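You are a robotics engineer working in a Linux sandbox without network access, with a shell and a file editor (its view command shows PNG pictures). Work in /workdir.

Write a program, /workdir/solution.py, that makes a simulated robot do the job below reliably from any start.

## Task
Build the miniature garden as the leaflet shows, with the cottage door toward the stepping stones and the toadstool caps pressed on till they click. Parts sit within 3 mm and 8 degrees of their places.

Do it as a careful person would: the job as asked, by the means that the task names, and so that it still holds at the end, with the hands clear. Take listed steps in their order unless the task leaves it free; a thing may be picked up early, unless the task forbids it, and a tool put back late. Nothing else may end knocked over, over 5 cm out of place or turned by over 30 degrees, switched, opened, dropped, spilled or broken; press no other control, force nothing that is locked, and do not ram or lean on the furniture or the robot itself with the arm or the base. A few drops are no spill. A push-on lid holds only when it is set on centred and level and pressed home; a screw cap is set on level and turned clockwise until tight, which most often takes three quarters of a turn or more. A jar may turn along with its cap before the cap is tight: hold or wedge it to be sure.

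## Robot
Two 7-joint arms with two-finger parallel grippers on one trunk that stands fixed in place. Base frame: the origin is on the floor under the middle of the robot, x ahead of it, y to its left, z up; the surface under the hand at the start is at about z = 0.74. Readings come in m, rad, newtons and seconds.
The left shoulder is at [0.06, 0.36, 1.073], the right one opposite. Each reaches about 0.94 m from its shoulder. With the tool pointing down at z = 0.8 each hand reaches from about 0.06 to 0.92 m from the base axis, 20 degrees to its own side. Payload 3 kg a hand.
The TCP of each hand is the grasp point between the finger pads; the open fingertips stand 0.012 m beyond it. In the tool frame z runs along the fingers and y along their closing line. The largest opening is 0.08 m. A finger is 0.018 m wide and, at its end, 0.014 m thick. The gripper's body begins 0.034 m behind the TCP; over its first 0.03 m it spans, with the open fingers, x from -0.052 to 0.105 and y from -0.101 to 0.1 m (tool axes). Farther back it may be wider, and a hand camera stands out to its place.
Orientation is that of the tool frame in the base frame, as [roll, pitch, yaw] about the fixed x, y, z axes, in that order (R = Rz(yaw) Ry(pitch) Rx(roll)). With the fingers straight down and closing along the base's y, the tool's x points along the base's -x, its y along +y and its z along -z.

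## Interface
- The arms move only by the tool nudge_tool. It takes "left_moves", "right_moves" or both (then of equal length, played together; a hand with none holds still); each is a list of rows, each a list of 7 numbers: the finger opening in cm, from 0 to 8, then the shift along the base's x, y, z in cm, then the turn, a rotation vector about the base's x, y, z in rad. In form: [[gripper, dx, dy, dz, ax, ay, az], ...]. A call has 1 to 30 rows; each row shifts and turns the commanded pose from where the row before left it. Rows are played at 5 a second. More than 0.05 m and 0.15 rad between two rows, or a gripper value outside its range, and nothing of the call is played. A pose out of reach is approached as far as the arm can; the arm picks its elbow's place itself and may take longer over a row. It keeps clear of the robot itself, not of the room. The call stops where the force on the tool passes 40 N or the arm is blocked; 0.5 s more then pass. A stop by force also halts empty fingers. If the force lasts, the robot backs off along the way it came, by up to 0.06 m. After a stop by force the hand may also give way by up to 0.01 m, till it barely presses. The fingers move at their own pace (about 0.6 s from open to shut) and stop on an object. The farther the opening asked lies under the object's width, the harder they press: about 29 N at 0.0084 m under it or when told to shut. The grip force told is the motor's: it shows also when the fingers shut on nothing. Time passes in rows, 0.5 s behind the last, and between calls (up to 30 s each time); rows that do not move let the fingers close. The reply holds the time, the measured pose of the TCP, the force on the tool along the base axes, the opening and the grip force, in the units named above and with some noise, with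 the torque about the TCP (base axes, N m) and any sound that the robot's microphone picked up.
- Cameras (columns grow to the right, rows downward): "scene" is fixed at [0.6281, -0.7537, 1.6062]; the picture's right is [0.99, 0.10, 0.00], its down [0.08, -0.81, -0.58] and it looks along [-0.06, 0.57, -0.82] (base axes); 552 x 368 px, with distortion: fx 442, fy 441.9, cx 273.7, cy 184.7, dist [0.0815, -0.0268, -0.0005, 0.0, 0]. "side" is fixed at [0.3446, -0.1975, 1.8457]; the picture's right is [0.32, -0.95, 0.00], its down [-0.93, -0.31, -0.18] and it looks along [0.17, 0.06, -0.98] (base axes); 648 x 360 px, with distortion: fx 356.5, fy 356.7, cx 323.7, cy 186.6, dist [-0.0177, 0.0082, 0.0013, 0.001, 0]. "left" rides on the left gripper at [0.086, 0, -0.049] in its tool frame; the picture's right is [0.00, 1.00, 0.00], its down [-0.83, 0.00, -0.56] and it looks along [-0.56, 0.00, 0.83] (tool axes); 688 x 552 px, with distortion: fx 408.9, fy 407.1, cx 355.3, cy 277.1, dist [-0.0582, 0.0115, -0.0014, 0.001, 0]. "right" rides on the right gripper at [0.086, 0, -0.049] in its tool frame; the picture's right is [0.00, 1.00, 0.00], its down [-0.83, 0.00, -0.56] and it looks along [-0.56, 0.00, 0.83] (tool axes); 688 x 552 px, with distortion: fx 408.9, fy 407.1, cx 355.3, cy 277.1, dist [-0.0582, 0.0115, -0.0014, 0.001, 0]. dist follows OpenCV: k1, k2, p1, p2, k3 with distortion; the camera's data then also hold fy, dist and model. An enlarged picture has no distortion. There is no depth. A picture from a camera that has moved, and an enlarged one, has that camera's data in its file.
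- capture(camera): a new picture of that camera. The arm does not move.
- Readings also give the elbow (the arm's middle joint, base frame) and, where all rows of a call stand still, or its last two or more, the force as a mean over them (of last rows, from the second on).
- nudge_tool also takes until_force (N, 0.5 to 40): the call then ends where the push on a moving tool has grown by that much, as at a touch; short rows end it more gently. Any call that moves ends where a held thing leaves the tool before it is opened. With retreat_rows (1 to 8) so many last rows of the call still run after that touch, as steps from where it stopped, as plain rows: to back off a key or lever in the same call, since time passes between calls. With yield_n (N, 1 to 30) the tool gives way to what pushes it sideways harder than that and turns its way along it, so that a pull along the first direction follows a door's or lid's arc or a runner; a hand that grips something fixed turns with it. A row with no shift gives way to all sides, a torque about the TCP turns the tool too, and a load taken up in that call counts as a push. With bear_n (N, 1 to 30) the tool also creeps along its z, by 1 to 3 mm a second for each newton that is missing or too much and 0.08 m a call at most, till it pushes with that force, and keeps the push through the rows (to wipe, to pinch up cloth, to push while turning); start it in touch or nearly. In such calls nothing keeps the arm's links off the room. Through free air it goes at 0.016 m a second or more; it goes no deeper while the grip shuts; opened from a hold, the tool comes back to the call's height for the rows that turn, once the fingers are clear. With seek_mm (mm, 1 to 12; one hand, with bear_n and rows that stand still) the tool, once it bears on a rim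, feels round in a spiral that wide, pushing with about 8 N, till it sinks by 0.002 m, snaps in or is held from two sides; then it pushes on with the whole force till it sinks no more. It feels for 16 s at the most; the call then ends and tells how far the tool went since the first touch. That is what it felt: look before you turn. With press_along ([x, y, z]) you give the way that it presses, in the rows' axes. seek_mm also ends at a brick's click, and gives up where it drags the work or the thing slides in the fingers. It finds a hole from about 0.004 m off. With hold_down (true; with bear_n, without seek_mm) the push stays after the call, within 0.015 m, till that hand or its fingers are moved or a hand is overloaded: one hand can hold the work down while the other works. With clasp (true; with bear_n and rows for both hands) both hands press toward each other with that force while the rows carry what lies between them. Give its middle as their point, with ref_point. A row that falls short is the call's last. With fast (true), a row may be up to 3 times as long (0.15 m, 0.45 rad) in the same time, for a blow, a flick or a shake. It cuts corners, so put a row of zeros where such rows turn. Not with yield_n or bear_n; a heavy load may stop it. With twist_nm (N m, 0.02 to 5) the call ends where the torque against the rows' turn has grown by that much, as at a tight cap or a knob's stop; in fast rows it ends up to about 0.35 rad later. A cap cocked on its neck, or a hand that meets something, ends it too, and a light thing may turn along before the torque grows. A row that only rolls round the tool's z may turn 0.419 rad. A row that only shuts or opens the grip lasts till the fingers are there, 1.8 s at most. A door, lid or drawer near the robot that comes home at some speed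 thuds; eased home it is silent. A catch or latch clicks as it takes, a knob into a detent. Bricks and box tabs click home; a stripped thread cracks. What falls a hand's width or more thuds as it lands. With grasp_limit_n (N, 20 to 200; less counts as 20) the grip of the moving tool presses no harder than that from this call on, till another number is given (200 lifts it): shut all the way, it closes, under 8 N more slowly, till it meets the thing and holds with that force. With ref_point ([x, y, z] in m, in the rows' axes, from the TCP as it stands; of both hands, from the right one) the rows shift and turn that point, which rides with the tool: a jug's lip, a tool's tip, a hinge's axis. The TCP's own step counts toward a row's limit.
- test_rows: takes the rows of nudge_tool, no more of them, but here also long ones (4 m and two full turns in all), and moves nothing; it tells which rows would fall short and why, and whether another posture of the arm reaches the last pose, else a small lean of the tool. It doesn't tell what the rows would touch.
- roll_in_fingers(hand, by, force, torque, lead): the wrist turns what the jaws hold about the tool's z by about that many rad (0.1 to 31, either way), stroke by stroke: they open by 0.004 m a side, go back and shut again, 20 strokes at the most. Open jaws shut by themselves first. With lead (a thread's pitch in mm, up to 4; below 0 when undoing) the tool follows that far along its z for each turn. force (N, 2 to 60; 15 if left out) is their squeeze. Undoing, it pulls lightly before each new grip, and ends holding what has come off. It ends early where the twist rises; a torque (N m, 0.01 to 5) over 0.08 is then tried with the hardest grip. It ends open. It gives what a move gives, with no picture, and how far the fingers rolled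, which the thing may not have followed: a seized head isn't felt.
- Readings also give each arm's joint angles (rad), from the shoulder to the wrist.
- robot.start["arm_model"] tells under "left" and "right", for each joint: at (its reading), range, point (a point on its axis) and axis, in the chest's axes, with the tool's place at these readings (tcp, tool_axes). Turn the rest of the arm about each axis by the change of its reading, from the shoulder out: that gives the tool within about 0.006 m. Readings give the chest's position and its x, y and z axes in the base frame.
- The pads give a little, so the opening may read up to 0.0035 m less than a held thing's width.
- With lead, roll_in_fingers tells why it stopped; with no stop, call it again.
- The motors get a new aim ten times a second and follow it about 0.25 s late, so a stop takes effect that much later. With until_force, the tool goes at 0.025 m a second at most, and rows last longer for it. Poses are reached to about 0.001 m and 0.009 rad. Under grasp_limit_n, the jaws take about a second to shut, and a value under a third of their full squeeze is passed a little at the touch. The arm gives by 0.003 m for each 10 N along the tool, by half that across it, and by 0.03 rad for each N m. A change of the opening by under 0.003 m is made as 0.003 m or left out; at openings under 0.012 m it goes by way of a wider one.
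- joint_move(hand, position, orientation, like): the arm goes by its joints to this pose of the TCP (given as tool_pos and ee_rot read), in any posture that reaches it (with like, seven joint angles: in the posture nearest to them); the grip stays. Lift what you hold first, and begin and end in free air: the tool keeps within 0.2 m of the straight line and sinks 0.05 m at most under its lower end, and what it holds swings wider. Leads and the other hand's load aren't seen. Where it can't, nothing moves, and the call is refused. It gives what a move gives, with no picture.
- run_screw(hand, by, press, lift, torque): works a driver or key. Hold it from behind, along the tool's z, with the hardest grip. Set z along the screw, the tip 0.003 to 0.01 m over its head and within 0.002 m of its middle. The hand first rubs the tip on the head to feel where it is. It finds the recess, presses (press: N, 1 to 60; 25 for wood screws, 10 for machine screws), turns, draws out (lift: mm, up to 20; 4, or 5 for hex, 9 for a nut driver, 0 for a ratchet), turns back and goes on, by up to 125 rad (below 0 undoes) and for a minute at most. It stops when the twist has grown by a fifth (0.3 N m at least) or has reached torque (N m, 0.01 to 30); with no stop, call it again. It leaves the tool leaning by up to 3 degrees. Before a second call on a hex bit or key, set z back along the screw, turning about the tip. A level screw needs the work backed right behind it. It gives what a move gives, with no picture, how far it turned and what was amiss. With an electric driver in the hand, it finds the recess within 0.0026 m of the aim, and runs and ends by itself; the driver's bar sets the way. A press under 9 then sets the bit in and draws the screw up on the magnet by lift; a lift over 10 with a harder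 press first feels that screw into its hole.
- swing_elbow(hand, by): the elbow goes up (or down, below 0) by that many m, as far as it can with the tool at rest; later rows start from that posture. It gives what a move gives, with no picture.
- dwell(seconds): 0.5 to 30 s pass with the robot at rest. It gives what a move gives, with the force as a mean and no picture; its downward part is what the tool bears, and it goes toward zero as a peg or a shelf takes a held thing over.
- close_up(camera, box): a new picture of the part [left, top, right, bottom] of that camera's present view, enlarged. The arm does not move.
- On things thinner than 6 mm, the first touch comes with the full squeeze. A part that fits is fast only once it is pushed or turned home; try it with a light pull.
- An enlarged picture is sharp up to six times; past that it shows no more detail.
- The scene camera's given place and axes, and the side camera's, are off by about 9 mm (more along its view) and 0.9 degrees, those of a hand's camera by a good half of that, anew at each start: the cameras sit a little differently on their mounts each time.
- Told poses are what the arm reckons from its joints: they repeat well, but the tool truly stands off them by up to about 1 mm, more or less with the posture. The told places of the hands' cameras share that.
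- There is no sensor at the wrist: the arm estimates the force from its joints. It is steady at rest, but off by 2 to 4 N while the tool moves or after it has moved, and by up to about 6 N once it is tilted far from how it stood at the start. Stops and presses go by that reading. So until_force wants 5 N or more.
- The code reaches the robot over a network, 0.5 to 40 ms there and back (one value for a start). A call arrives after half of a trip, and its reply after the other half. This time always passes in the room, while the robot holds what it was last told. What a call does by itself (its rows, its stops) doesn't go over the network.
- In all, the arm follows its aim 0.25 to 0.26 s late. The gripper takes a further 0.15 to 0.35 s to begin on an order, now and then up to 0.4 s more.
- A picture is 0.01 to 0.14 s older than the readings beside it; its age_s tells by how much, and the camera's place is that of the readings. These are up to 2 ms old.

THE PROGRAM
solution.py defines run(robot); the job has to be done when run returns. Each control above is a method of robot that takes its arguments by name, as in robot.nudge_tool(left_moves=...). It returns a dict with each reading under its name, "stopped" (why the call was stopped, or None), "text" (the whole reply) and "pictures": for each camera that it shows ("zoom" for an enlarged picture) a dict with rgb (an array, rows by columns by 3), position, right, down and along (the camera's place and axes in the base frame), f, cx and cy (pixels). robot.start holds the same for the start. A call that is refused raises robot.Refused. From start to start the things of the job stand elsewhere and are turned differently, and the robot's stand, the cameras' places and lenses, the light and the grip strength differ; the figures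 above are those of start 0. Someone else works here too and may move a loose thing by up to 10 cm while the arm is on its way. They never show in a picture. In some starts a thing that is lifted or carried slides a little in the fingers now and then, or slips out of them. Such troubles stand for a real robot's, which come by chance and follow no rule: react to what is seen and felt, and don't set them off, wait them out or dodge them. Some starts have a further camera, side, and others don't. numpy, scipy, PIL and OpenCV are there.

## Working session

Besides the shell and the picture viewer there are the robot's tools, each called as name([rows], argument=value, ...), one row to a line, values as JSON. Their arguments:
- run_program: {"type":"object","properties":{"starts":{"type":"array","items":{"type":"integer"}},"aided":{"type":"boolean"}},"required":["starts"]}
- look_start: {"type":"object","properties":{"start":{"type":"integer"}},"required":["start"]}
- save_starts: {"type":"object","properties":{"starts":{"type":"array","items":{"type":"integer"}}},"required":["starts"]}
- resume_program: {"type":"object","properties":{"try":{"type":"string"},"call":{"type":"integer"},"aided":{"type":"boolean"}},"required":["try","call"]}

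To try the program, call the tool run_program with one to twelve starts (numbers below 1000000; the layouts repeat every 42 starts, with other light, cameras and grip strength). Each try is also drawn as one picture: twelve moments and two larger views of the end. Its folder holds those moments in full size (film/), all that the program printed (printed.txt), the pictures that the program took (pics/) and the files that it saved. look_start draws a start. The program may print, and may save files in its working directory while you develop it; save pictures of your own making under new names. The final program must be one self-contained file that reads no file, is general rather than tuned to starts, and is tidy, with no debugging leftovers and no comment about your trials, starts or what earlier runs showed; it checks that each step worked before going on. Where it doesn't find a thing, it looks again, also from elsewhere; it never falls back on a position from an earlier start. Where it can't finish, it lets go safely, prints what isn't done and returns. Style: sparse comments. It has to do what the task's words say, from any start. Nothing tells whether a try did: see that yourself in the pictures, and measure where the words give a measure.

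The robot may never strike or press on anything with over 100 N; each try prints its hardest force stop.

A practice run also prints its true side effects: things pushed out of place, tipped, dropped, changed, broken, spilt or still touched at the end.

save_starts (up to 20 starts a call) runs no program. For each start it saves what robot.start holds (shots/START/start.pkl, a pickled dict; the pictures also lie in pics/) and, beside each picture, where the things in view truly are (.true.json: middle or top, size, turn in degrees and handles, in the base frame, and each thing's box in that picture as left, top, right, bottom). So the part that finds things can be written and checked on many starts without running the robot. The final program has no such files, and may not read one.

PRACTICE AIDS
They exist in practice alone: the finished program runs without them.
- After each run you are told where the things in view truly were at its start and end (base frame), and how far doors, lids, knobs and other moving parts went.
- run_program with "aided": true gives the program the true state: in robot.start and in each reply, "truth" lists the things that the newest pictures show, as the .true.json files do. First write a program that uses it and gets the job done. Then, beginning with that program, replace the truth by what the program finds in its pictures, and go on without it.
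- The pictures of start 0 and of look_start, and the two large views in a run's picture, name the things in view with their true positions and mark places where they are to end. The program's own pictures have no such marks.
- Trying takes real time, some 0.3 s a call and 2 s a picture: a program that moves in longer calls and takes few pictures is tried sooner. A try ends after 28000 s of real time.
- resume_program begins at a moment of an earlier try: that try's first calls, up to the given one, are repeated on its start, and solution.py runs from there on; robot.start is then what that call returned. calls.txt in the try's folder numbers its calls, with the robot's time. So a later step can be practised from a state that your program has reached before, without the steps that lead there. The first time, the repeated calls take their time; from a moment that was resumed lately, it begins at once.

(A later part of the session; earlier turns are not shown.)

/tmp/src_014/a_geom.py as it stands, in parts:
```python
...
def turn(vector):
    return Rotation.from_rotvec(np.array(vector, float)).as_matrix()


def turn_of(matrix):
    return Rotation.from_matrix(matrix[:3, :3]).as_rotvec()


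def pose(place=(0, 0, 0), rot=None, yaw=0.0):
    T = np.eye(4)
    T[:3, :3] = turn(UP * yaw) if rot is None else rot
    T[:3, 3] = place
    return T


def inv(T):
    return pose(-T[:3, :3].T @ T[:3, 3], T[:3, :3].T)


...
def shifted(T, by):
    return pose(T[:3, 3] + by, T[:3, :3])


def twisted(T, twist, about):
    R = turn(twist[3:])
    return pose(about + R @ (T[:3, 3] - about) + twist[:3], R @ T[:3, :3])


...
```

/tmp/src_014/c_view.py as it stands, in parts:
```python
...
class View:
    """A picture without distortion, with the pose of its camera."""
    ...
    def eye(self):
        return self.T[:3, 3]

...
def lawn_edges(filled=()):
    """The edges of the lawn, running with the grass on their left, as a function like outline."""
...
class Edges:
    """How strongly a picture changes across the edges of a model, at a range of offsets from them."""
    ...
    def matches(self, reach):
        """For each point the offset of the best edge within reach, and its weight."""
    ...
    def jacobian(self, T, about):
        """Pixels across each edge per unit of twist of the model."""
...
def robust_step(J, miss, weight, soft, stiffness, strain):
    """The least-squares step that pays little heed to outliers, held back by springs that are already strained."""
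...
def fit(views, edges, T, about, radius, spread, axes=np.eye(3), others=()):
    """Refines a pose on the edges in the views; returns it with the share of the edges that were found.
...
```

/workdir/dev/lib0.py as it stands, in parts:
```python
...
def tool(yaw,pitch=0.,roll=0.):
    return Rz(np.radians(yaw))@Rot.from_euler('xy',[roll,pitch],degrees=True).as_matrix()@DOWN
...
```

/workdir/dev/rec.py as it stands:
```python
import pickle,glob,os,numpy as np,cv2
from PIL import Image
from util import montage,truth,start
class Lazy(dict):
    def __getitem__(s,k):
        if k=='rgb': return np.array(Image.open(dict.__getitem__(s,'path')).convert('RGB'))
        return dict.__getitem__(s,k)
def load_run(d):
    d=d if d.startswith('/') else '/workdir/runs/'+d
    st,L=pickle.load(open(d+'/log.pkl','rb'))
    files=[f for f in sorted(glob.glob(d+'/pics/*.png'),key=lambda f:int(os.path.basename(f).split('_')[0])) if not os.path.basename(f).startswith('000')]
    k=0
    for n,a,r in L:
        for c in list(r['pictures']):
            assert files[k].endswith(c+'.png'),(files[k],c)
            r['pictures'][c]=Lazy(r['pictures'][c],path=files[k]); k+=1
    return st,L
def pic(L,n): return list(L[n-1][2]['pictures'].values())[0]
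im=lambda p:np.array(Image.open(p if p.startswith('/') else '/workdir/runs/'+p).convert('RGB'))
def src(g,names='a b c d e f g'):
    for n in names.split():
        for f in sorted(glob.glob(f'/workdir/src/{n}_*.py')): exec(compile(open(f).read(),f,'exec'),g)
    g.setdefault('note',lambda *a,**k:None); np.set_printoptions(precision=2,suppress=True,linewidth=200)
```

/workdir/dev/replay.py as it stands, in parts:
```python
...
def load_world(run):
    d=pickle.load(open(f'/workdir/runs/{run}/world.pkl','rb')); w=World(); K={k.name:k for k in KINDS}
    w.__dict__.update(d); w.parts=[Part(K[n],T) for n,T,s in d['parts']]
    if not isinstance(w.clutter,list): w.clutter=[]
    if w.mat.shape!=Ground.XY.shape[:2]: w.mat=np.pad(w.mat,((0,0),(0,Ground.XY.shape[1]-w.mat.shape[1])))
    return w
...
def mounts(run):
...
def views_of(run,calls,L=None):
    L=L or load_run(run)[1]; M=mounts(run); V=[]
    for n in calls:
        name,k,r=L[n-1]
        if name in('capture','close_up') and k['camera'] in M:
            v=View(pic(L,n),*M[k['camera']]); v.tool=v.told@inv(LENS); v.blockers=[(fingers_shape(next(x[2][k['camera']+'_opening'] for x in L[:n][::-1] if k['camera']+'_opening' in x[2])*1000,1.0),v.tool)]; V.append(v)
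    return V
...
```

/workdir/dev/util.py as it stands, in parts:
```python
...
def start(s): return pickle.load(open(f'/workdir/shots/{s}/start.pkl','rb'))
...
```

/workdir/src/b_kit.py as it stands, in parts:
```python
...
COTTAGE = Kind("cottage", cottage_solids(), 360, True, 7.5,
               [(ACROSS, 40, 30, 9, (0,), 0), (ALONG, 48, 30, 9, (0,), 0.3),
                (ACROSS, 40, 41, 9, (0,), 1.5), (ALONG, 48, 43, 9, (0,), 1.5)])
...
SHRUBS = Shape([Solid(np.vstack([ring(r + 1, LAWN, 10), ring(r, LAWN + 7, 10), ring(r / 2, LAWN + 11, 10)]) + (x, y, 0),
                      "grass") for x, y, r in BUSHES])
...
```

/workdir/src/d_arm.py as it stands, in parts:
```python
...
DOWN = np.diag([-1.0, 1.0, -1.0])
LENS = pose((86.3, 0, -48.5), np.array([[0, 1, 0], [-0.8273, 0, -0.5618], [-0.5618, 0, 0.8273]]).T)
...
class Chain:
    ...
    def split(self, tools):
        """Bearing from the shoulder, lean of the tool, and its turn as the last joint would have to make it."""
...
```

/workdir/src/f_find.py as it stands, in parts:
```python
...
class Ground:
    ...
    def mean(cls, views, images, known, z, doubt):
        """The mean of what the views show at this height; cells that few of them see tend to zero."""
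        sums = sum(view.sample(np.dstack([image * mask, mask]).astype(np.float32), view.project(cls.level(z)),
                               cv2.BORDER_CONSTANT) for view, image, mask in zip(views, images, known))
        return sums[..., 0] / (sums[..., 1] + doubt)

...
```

View /tmp/m.png

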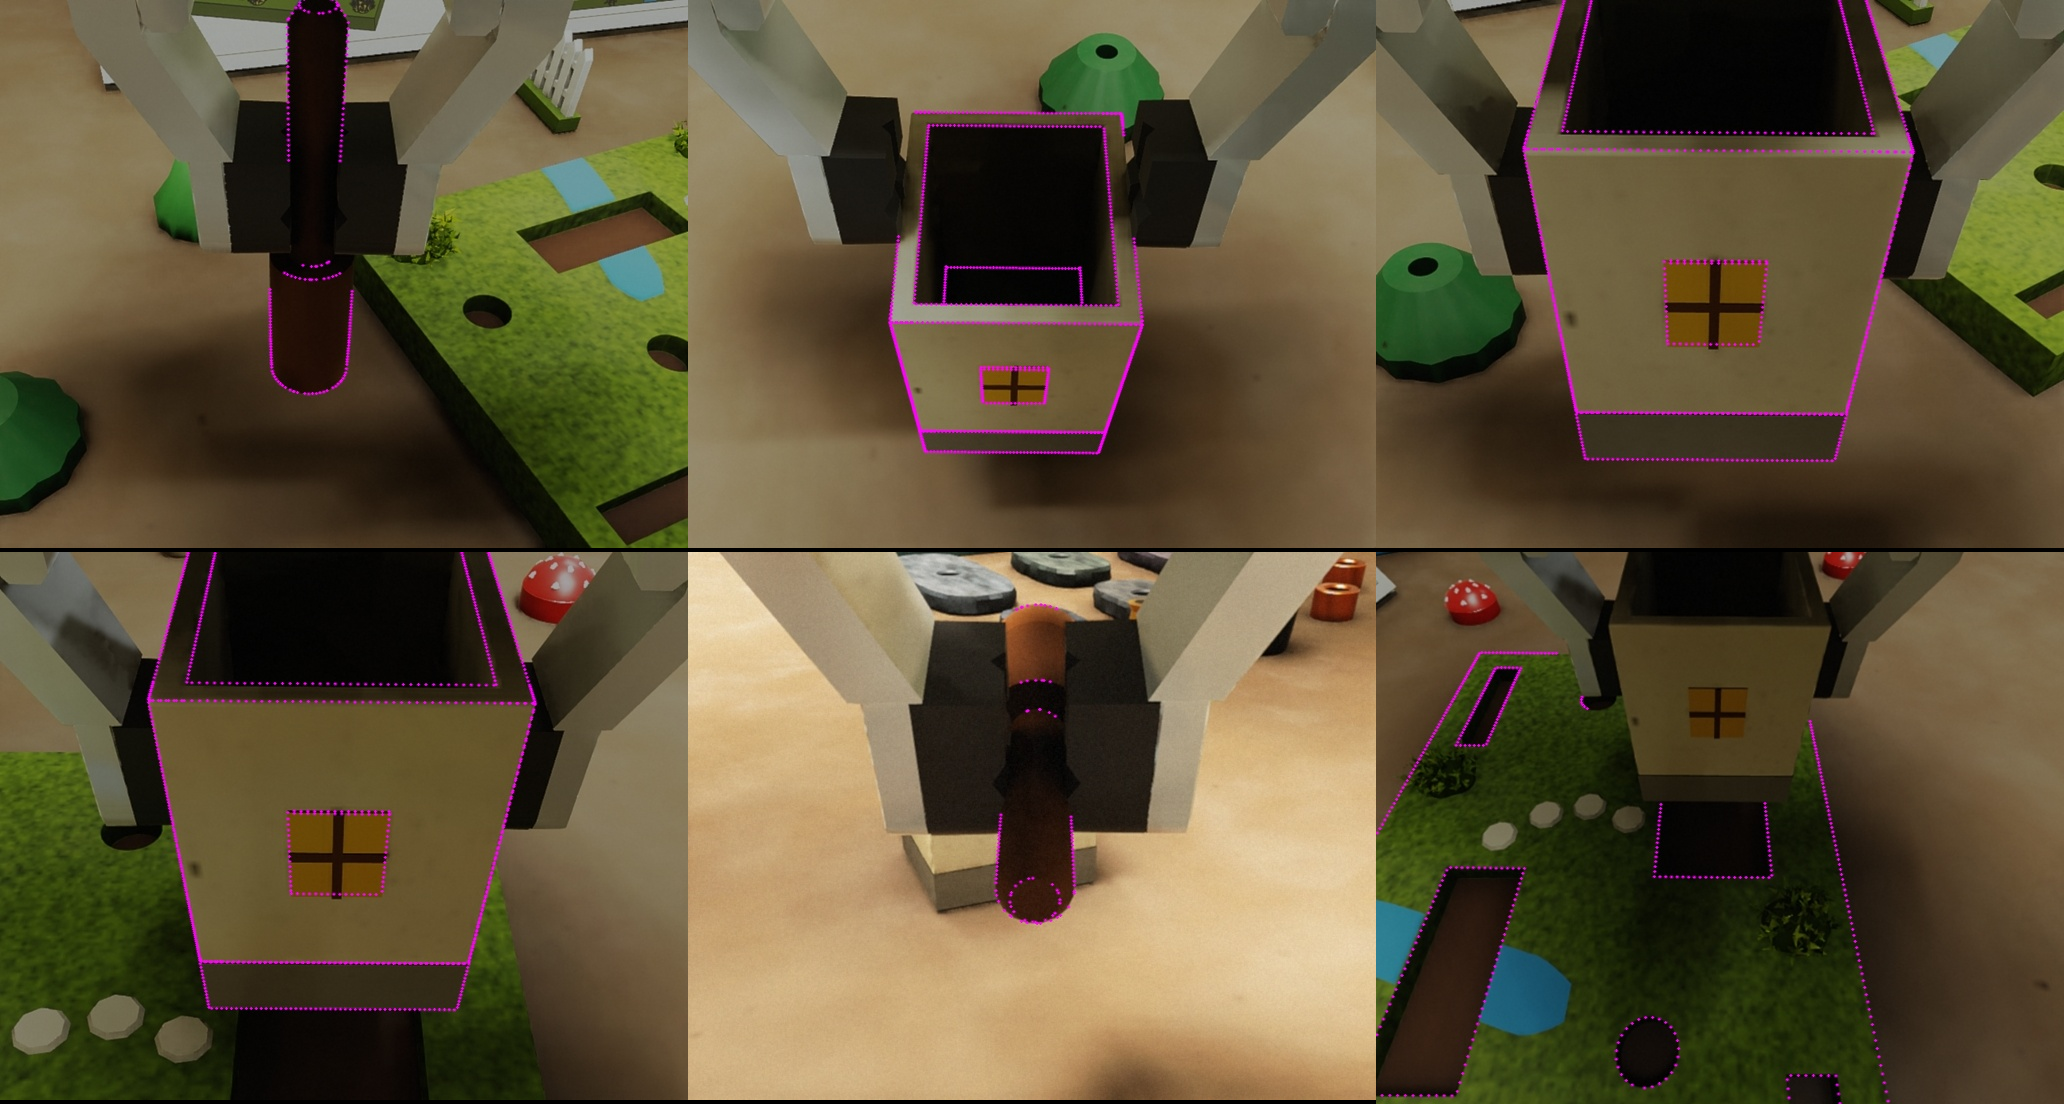

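```bash
cd /workdir/dev && cat > t_m15.py <<'E'
from replay import *
run='015_start15'
st,L=load_run(run)
for n in (124,126,127): 
    p=pic(L,n); print(n,L[n-1][0],L[n-1][1],{k:v for k,v in p.items() if k not in('rgb','path')})
print({k:v for k,v in st['pictures']['left'].items() if k!='rgb'})
print({k:v for k,v in st['pictures']['right'].items() if k!='rgb'})
V=views_of(run,[126,127],L)
for v in V:
    T=v.tool@pose((0,0,30+3.6),DOWN)@pose(yaw=np.pi)
    best=[]
    for yaw in (0,np.pi):
      for d in (0,-7):
        T0=shifted(T@pose(yaw=yaw),v.T[:3,2]*d)
        T1,s=fit([v],COTTAGE.edges,T0,T0[:3,3],40,(2,1,2,.01,.02,.01),v.tool[:3,:3]); print(yaw,d,(inv(v.tool)@T1)[:3,3],s)
E
python3 t_m15.py
```

```text
124 close_up {'camera': 'left', 'box': [158, 252, 531, 552]} {'position': array([0.4 , 0.28, 0.89]), 'right': array([0.4 , 0.92, 0.  ]), 'down': array([ 0.76, -0.33,  0.56]), 'along': array([ 0.51, -0.22, -0.83]), 'f': 714.4, 'cx': 364.8, 'cy': 44.4, 'age_s': 0.045}
126 capture {'camera': 'left'} {'position': array([0.55, 0.07, 0.87]), 'right': array([0.99, 0.16, 0.  ]), 'down': array([ 0.13, -0.81,  0.57]), 'along': array([ 0.1 , -0.56, -0.82]), 'f': 408.9, 'cx': 355.3, 'cy': 277.1, 'fy': 407.1, 'dist': array([-0.06,  0.01, -0.  ,  0.  ,  0.  ]), 'model': 'radial', 'age_s': 0.048}
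127 close_up {'camera': 'left', 'box': [156, 250, 532, 552]} {'position': array([0.55, 0.07, 0.87]), 'right': array([0.99, 0.16, 0.  ]), 'down': array([ 0.13, -0.81,  0.57]), 'along': array([ 0.1 , -0.56, -0.82]), 'f': 709.6, 'cx': 365.6, 'cy': 47.6, 'age_s': 0.038}
{'position': array([0.47, 0.29, 1.07]), 'right': array([0., 1., 0.]), 'down': array([ 0.83, -0.  ,  0.56]), 'along': array([ 0.56,  0.  , -0.83]), 'f': 408.9, 'cx': 355.3, 'cy': 277.1, 'fy': 407.1, 'dist': array([-0.06,  0.01, -0.  ,  0.  ,  0.  ]), 'model': 'radial', 'age_s': 0.027}
{'position': array([ 0.45, -0.18,  1.07]), 'right': array([-0.,  1.,  0.]), 'down': array([ 0.83, -0.  ,  0.56]), 'along': array([ 0.56,  0.  , -0.83]), 'f': 408.9, 'cx': 355.3, 'cy': 277.1, 'fy': 407.1, 'dist': array([-0.06,  0.01, -0.  ,  0.  ,  0.  ]), 'model': 'radial', 'age_s': 0.022}
0 0 [ 4.69  0.38 28.26] 0.9496804069428462
0 -7 [ 4.7   0.38 28.25] 0.949651657352274
3.141592653589793 0 [ 4.67  0.39 28.25] 0.9554457469951996
3.141592653589793 -7 [ 4.7   0.38 28.25] 0.9537447173602818
0 0 [ 4.77  0.44 28.22] 0.8941761318196665
0 -7 [ 4.8   0.45 28.22] 0.8952009236209133
3.141592653589793 0 [ 4.78  0.44 28.23] 0.8915938108306561
3.141592653589793 -7 [ 4.79  0.44 28.22] 0.8928974626877726
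```

```bash
cd /workdir/dev && cat > t_m15.py <<'E'
from replay import *
def calf(views, base, mount, free=0.03):
    edges, moved = lawn_edges(), np.zeros(13)
    stiffness = 1 / np.array([50, 50, 10, 1, 15, 15, 32, 0.012, 0.012, 0.012, free, 1e-3, 1e-3]) ** 2
    f0=views[0].f
    for reach, soft in ((2, 1), (1.2, 0.6), (1.2,0.6),(0.8, 0.4), (0.8, 0.4),(0.8,0.4)):
        found = [Edges(view, base, edges, 1.2 * reach, [(SHRUBS, base)]) for view in views]
        rows = []
        for view, f in zip(views, found):
            miss, weight = f.matches(reach)
            camera = -f.jacobian(base, view.eye) @ np.kron(np.eye(2), view.T[:3, :3])
            rows.append(np.c_[f.jacobian(base, base[:3, 3])[:, [0, 1, 2, 5]], camera, ((f.pixels-view.centre)*f.normals).sum(1), f.normals, miss, weight])
        per=[(len(r),np.average(abs(r[:,13])<0.8,weights=r[:,14]+.1).round(2)) for r in rows if len(r)]
        rows = np.vstack(rows)
        step = robust_step(rows[:, :13], rows[:, 13], rows[:, 14], soft, stiffness, moved)
        moved += step
        base = twisted(base, np.r_[step[:3], 0, 0, step[3]], base[:3, 3])
        mount = mount @ pose(step[4:7], turn(step[7:10]))
        for view in views:
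            view.T = view.told @ mount; view.f*=1+step[10]
    res=rows[:, 13] - rows[:, :13] @ step
    return base, mount, moved[10], np.average(np.minimum(abs(res),1), weights=rows[:, 14]),per
for run in sys.argv[1:]:
    st,L=load_run(run); M=mounts(run); w=load_world(run)
    last=max(int(l.split()[0]) for l in open(f'/workdir/runs/{run}/notes.txt') if ' calibrated ' in l)
    for side in ('right','left'):
        calls=[n for n in range(1,last+1) if L[n-1][0]=='capture' and L[n-1][1]['camera']==side]
        for free in (1e-5,0.05):
            V=views_of(run,calls,L)
            b,m,df,res,per=calf(V,w.base,M[side][0],free)
            print(run,side,free,b[:3,3],m[:3,3],round(df*100,2),round(res,3),[p[1] for p in per] if free<1e-3 and '15' in run[4:] else '')
E
python3 t_m15.py 015_start15 014_start12 012_start0 015_start13 013_start16 014_start7
```

```text
015_start15 right 1e-05 [593.59  19.5  740.01] [-0.82 -2.71 -3.26] 0.0 0.246 [np.float64(1.0), np.float64(0.99), np.float64(0.99), np.float64(0.96), np.float64(0.99), np.float64(0.96), np.float64(0.98), np.float64(0.94)]
015_start15 right 0.05 [593.6   19.49 740.01] [-0.84 -2.7  -3.37] 0.05 0.246 
015_start15 left 1e-05 [593.6   19.5  739.99] [  2.67  -2.58 -19.75] -0.0 0.31 [np.float64(1.0), np.float64(0.98), np.float64(0.99), np.float64(0.98), np.float64(0.95), np.float64(0.9), np.float64(0.84), np.float64(0.98), np.float64(0.87)]
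015_start15 left 0.05 [593.57  19.51 740.05] [  2.46  -2.63 -19.18] -0.26 0.303 
014_start12 right 1e-05 [673.3   10.13 740.01] [ 1.1  -0.68 15.66] -0.0 0.288 
014_start12 right 0.05 [673.3   10.14 740.04] [ 1.15 -0.65 15.81] -0.09 0.288 
014_start12 left 1e-05 [673.29  10.13 740.02] [-0.33 -1.8   0.14] -0.0 0.271 
014_start12 left 0.05 [673.29  10.13 740.04] [-0.36 -1.78  0.24] -0.05 0.27 
012_start0 right 1e-05 [563.5  -77.54 739.99] [-0.17  1.9  -1.13] -0.0 0.267 
012_start0 right 0.05 [563.49 -77.54 740.01] [-0.13  1.92 -1.01] -0.06 0.267 
012_start0 left 1e-05 [563.5  -77.53 740.01] [ 1.83 -0.45 -6.33] -0.0 0.247 
012_start0 left 0.05 [563.49 -77.53 740.02] [ 1.78 -0.44 -6.2 ] -0.07 0.246 
015_start13 right 1e-05 [427.26 -51.57 739.99] [ 1.43 -1.49 -2.94] -0.0 0.241 
015_start13 right 0.05 [427.25 -51.57 740.  ] [ 1.46 -1.5  -2.84] -0.05 0.241 
015_start13 left 1e-05 [427.25 -51.57 740.  ] [ 0.36 -0.04  8.63] -0.0 0.271 
015_start13 left 0.05 [427.25 -51.56 740.  ] [ 0.33 -0.06  8.72] -0.05 0.272 
013_start16 right 1e-05 [535.47  17.12 740.06] [-2.06  7.23  3.12] 0.0 0.401 
013_start16 right 0.05 [535.49  17.11 739.98] [-2.19  7.22  2.63] 0.3 0.392 
013_start16 left 1e-05 [535.48  17.12 740.01] [-4.45 -8.4   9.73] -0.0 0.288 
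013_start16 left 0.05 [535.48  17.12 740.01] [-4.45 -8.41  9.82] -0.05 0.289 
014_start7 right 1e-05 [558.56 -55.16 740.  ] [-4.11 -6.26  4.92] 0.0 0.245 
014_start7 right 0.05 [558.56 -55.16 739.99] [-4.15 -6.25  4.75] 0.08 0.244 
014_start7 left 1e-05 [558.55 -55.16 740.01] [-0.6   3.4   1.51] 0.0 0.22 
014_start7 left 0.05 [558.56 -55.16 740.01] [-0.57  3.4   1.45] 0.03 0.219 
```

```bash
cd /workdir/dev && cat > t_lens.py <<'E'
from replay import *
for s in range(20):
    st=start(s); out=[]
    for side in('right','left'):
        tool=pose(np.array(st[side+'_tool_pos'])*1000,Rotation.from_euler('xyz',st[side+'_ee_rot']).as_matrix())
        v=View(st['pictures'][side]); D=inv(tool@LENS)@v.told
        out+= [D[:3,3],turn_of(D)*1000,v.f]
    print(s,*out)
E
python3 t_lens.py
```

```text
0 [ 0.26 -0.5   0.02] [ 0.06 -1.5  -0.62] 408.9 [-0.77  0.09 -0.3 ] [ 0.    0.16 -0.5 ] 408.9
1 [ 0.12 -0.47  0.16] [-1.8   2.57 -0.3 ] 408.9 [-0.52 -0.52 -0.48] [-0.94  1.31 -0.11] 408.9
2 [ 0.38 -0.35  0.16] [-0.3  -0.16  0.27] 408.9 [-0.29 -0.15 -0.49] [-1.06  0.76  0.73] 408.9
3 [-0.19  0.33  0.22] [-1.64  2.68  2.07] 408.9 [0.14 0.88 0.48] [-0.64  1.93  1.1 ] 408.9
4 [ 0.08 -0.45  0.14] [-1.86  1.02  1.28] 408.9 [-1.08  0.39  0.14] [-1.78  1.5   1.25] 408.9
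5 [0.58 0.52 0.84] [-0.06 -2.13 -1.45] 408.9 [ 0.98 -0.33 -0.22] [-0.5  -0.22 -2.68] 408.9
6 [ 0.62 -0.13  0.55] [-0.08 -0.66  0.64] 408.9 [ 0.04 -0.63 -0.67] [-0.36 -0.49  0.39] 408.9
7 [0.58 0.5  0.34] [-0.   -0.83 -1.5 ] 408.9 [ 0.24 -0.33 -0.22] [-0.06 -0.76 -0.59] 408.9
8 [ 0.28 -0.29  0.25] [-1.42 -0.69  1.02] 408.9 [-0.57 -0.03 -0.14] [ 0.36  1.2  -0.36] 408.9
9 [-0.14  0.28  1.21] [-1.97  0.51  0.32] 408.9 [0.96 0.91 0.26] [-1.16 -0.57 -0.1 ] 408.9
10 [0.52 0.27 0.67] [-1.94  1.93 -0.17] 408.9 [ 0.39 -0.3  -0.45] [-2.44  1.61 -2.29] 408.9
11 [ 0.59 -0.28  0.41] [-0.78 -1.45 -2.67] 408.9 [ 0.04 -0.37 -0.7 ] [-0.03 -0.71 -1.45] 408.9
12 [-0.78  0.16  0.47] [ 0.72  2.17 -0.44] 408.9 [0.49 1.46 0.87] [ 0.94  0.71 -1.08] 408.9
13 [-0.03  0.67  0.61] [-1.66 -0.56 -0.57] 408.9 [ 1.05  0.61 -0.19] [-2.22  0.17  0.15] 408.9
14 [0.02 0.56 0.78] [-0.22  1.29 -2.05] 408.9 [ 0.84 -0.16 -0.47] [-0.5   0.33 -0.89] 408.9
15 [-0.42  0.35  0.72] [ 0.72  0.09 -0.68] 408.9 [0.69 1.08 7.14] [1.3  0.43 0.63] 408.9
16 [ 0.42 -2.03  0.32] [0.08 0.38 1.39] 408.9 [-0.72 -0.5  -0.34] [-0.64 -0.3  -1.05] 408.9
17 [-0.56  0.63  1.03] [-0.92  1.27  0.95] 408.9 [0.57 1.24 0.48] [-0.36 -0.94  1.34] 408.9
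18 [-0.12  0.47  0.56] [-2.44  0.55 -0.82] 408.9 [0.79 1.05 0.23] [-1.3  -0.42 -0.43] 408.9
19 [0.32 0.03 0.14] [-0.06  0.23  0.12] 408.9 [ 0.14 -0.55 -0.61] [ 0.08  0.04 -1.34] 408.9
```

```bash
cd /workdir/dev && cat > t_lens.py <<'E'
from replay import *
for run in sys.argv[1:]:
    st,L=load_run(run)
    for side in('right','left'):
        last=st; A=[];B=[];N=[];W=[]
        for n,(name,k,r) in enumerate(L):
            if side+'_tool_pos' in r: last=r
            if name in('capture','close_up') and k['camera']==side:
                tool=pose(np.array(last[side+'_tool_pos'])*1000,Rotation.from_euler('xyz',last[side+'_ee_rot']).as_matrix())
                p=list(r['pictures'].values())[0]
                told=pose(np.array(p['position'])*1000,Rotation.from_matrix(np.array([p['right'],p['down'],p['along']]).T).as_matrix())
                A.append(np.c_[np.eye(3),told[:3,:3]]);B.append((told@inv(LENS))[:3,3]-tool[:3,3]);N.append(n+1);W.append(turn_of(inv(tool@LENS)@told)*1000)
                if n==0: print(r.keys())
        A,B=np.array(A),np.array(B)
        x=np.linalg.lstsq(np.vstack(A),B.ravel(),rcond=None)[0]
        x9=np.linalg.lstsq(np.vstack(A[:9]),B[:9].ravel(),rcond=None)[0]
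        print(run,side,len(A),'base',x[:3],'cam',x[3:],'res',(B-A@x).std(0),'| first9',x9,np.mean(W,0),np.std(W,0))
print([k for k in L[8][2]],L[8][0])
E
python3 t_lens.py 015_start15 013_start16 012_start0 014_start12 015_start5 015_start17 012_start18 015_start14
```

```text
015_start15 right 31 base [ 0.43 -0.31 -0.93] cam [-0.02  0.55 -0.26] res [0.15 0.19 0.18] | first9 [ 0.42 -0.28 -0.89 -0.05  0.44 -0.15] [-0.56  0.54  1.01] [1.18 0.81 0.63]
015_start15 left 466 base [ 0.83  0.7  -0.21] cam [-0.06  0.55  6.53] res [0.17 0.16 0.18] | first9 [ 0.82  0.78  0.17 -0.07  0.53  6.83] [ 0.35 -0.07  0.5 ] [0.74 0.9  0.78]
013_start16 right 28 base [-0.39  0.42 -0.94] cam [ 0.01 -1.32 -0.33] res [0.15 0.17 0.12] | first9 [-0.36  0.41 -0.7   0.06 -1.41 -0.05] [-0.64  0.16  0.14] [0.79 0.68 0.57]
013_start16 left 146 base [-0.9  -0.33 -0.11] cam [-0.01  0.53 -0.12] res [0.16 0.16 0.17] | first9 [-1.   -0.36  0.12 -0.07  0.44  0.08] [-0.43 -0.13  0.33] [0.73 1.3  1.68]
012_start0 right 40 base [-0.55  0.23 -0.9 ] cam [-0.03  0.63 -0.27] res [0.13 0.19 0.16] | first9 [-0.64  0.22 -0.84 -0.13  0.67 -0.19] [-0.28  0.04 -0.8 ] [0.92 0.67 0.73]
012_start0 left 49 base [-0.52 -0.75 -0.08] cam [-0.    0.45 -0.17] res [0.16 0.19 0.17] | first9 [-0.61 -0.69  0.1  -0.07  0.5  -0.01] [-0.49 -0.51 -0.58] [0.83 0.9  1.4 ]
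014_start12 right 86 base [ 0.2  -0.53 -1.11] cam [ 0.07  0.58 -0.27] res [0.15 0.19 0.2 ] | first9 [ 0.12 -0.6  -1.08  0.03  0.59 -0.35] [ 0.15  1.13 -0.37] [1.2  0.94 0.86]
014_start12 left 139 base [ 1.01  0.23 -0.2 ] cam [ 0.11  0.51 -0.12] res [0.17 0.16 0.16] | first9 [ 0.91  0.3  -0.25  0.08  0.54 -0.19] [ 0.22  0.56 -0.98] [1.03 1.19 0.88]
015_start5 right 94 base [ 0.47  0.34 -0.99] cam [ 0.11  0.57 -0.23] res [0.19 0.15 0.19] | first9 [ 0.34  0.35 -0.95  0.02  0.62 -0.15] [-0.3  -0.3  -1.18] [1.14 0.89 0.81]
015_start5 left 71 base [-0.53  0.88 -0.27] cam [ 0.09  0.64 -0.28] res [0.17 0.15 0.2 ] | first9 [-0.75  0.89 -0.15  0.16  0.74 -0.12] [-1.27 -0.1  -1.36] [1.   0.98 0.71]
015_start17 right 191 base [ 0.4  -0.49 -0.94] cam [-0.03  0.57 -0.21] res [0.16 0.16 0.17] | first9 [ 0.49 -0.45 -0.75  0.    0.48 -0.02] [-0.76  0.23  0.66] [0.65 0.68 0.67]
015_start17 left 205 base [ 1.01  0.53 -0.2 ] cam [-0.03  0.55 -0.21] res [0.16 0.17 0.17] | first9 [ 0.96  0.46 -0.02  0.05  0.49 -0.02] [-0.66  0.23  0.81] [0.7  0.69 0.68]
012_start18 right 30 base [ 0.61 -0.2  -1.07] cam [ 0.05  0.7  -0.38] res [0.14 0.18 0.2 ] | first9 [ 0.74 -0.23 -1.03  0.14  0.64 -0.37] [-1.77  0.05 -0.23] [0.81 1.19 0.72]
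012_start18 left 55 base [ 0.69  0.83 -0.11] cam [ 0.04  0.49 -0.21] res [0.16 0.13 0.24] | first9 [ 0.62  0.83 -0.07  0.13  0.49 -0.07] [-0.85  0.88  0.31] [1.27 1.15 0.85]
015_start14 right 131 base [ 0.33  0.4  -0.73] cam [ 0.05  0.44 -0.05] res [0.15 0.17 0.19] | first9 [ 0.27  0.32 -0.6   0.06  0.49 -0.  ] [-0.32  0.1  -0.61] [0.75 0.87 0.71]
015_start14 left 80 base [-0.64  0.77 -0.17] cam [ 0.06  0.58 -0.23] res [0.17 0.17 0.15] | first9 [-0.63  0.84 -0.17 -0.    0.71 -0.24] [-0.94 -0.16 -0.74] [0.78 0.73 0.66]
['stopped', 'text', 'taken', 'truth', 'pictures'] capture
```

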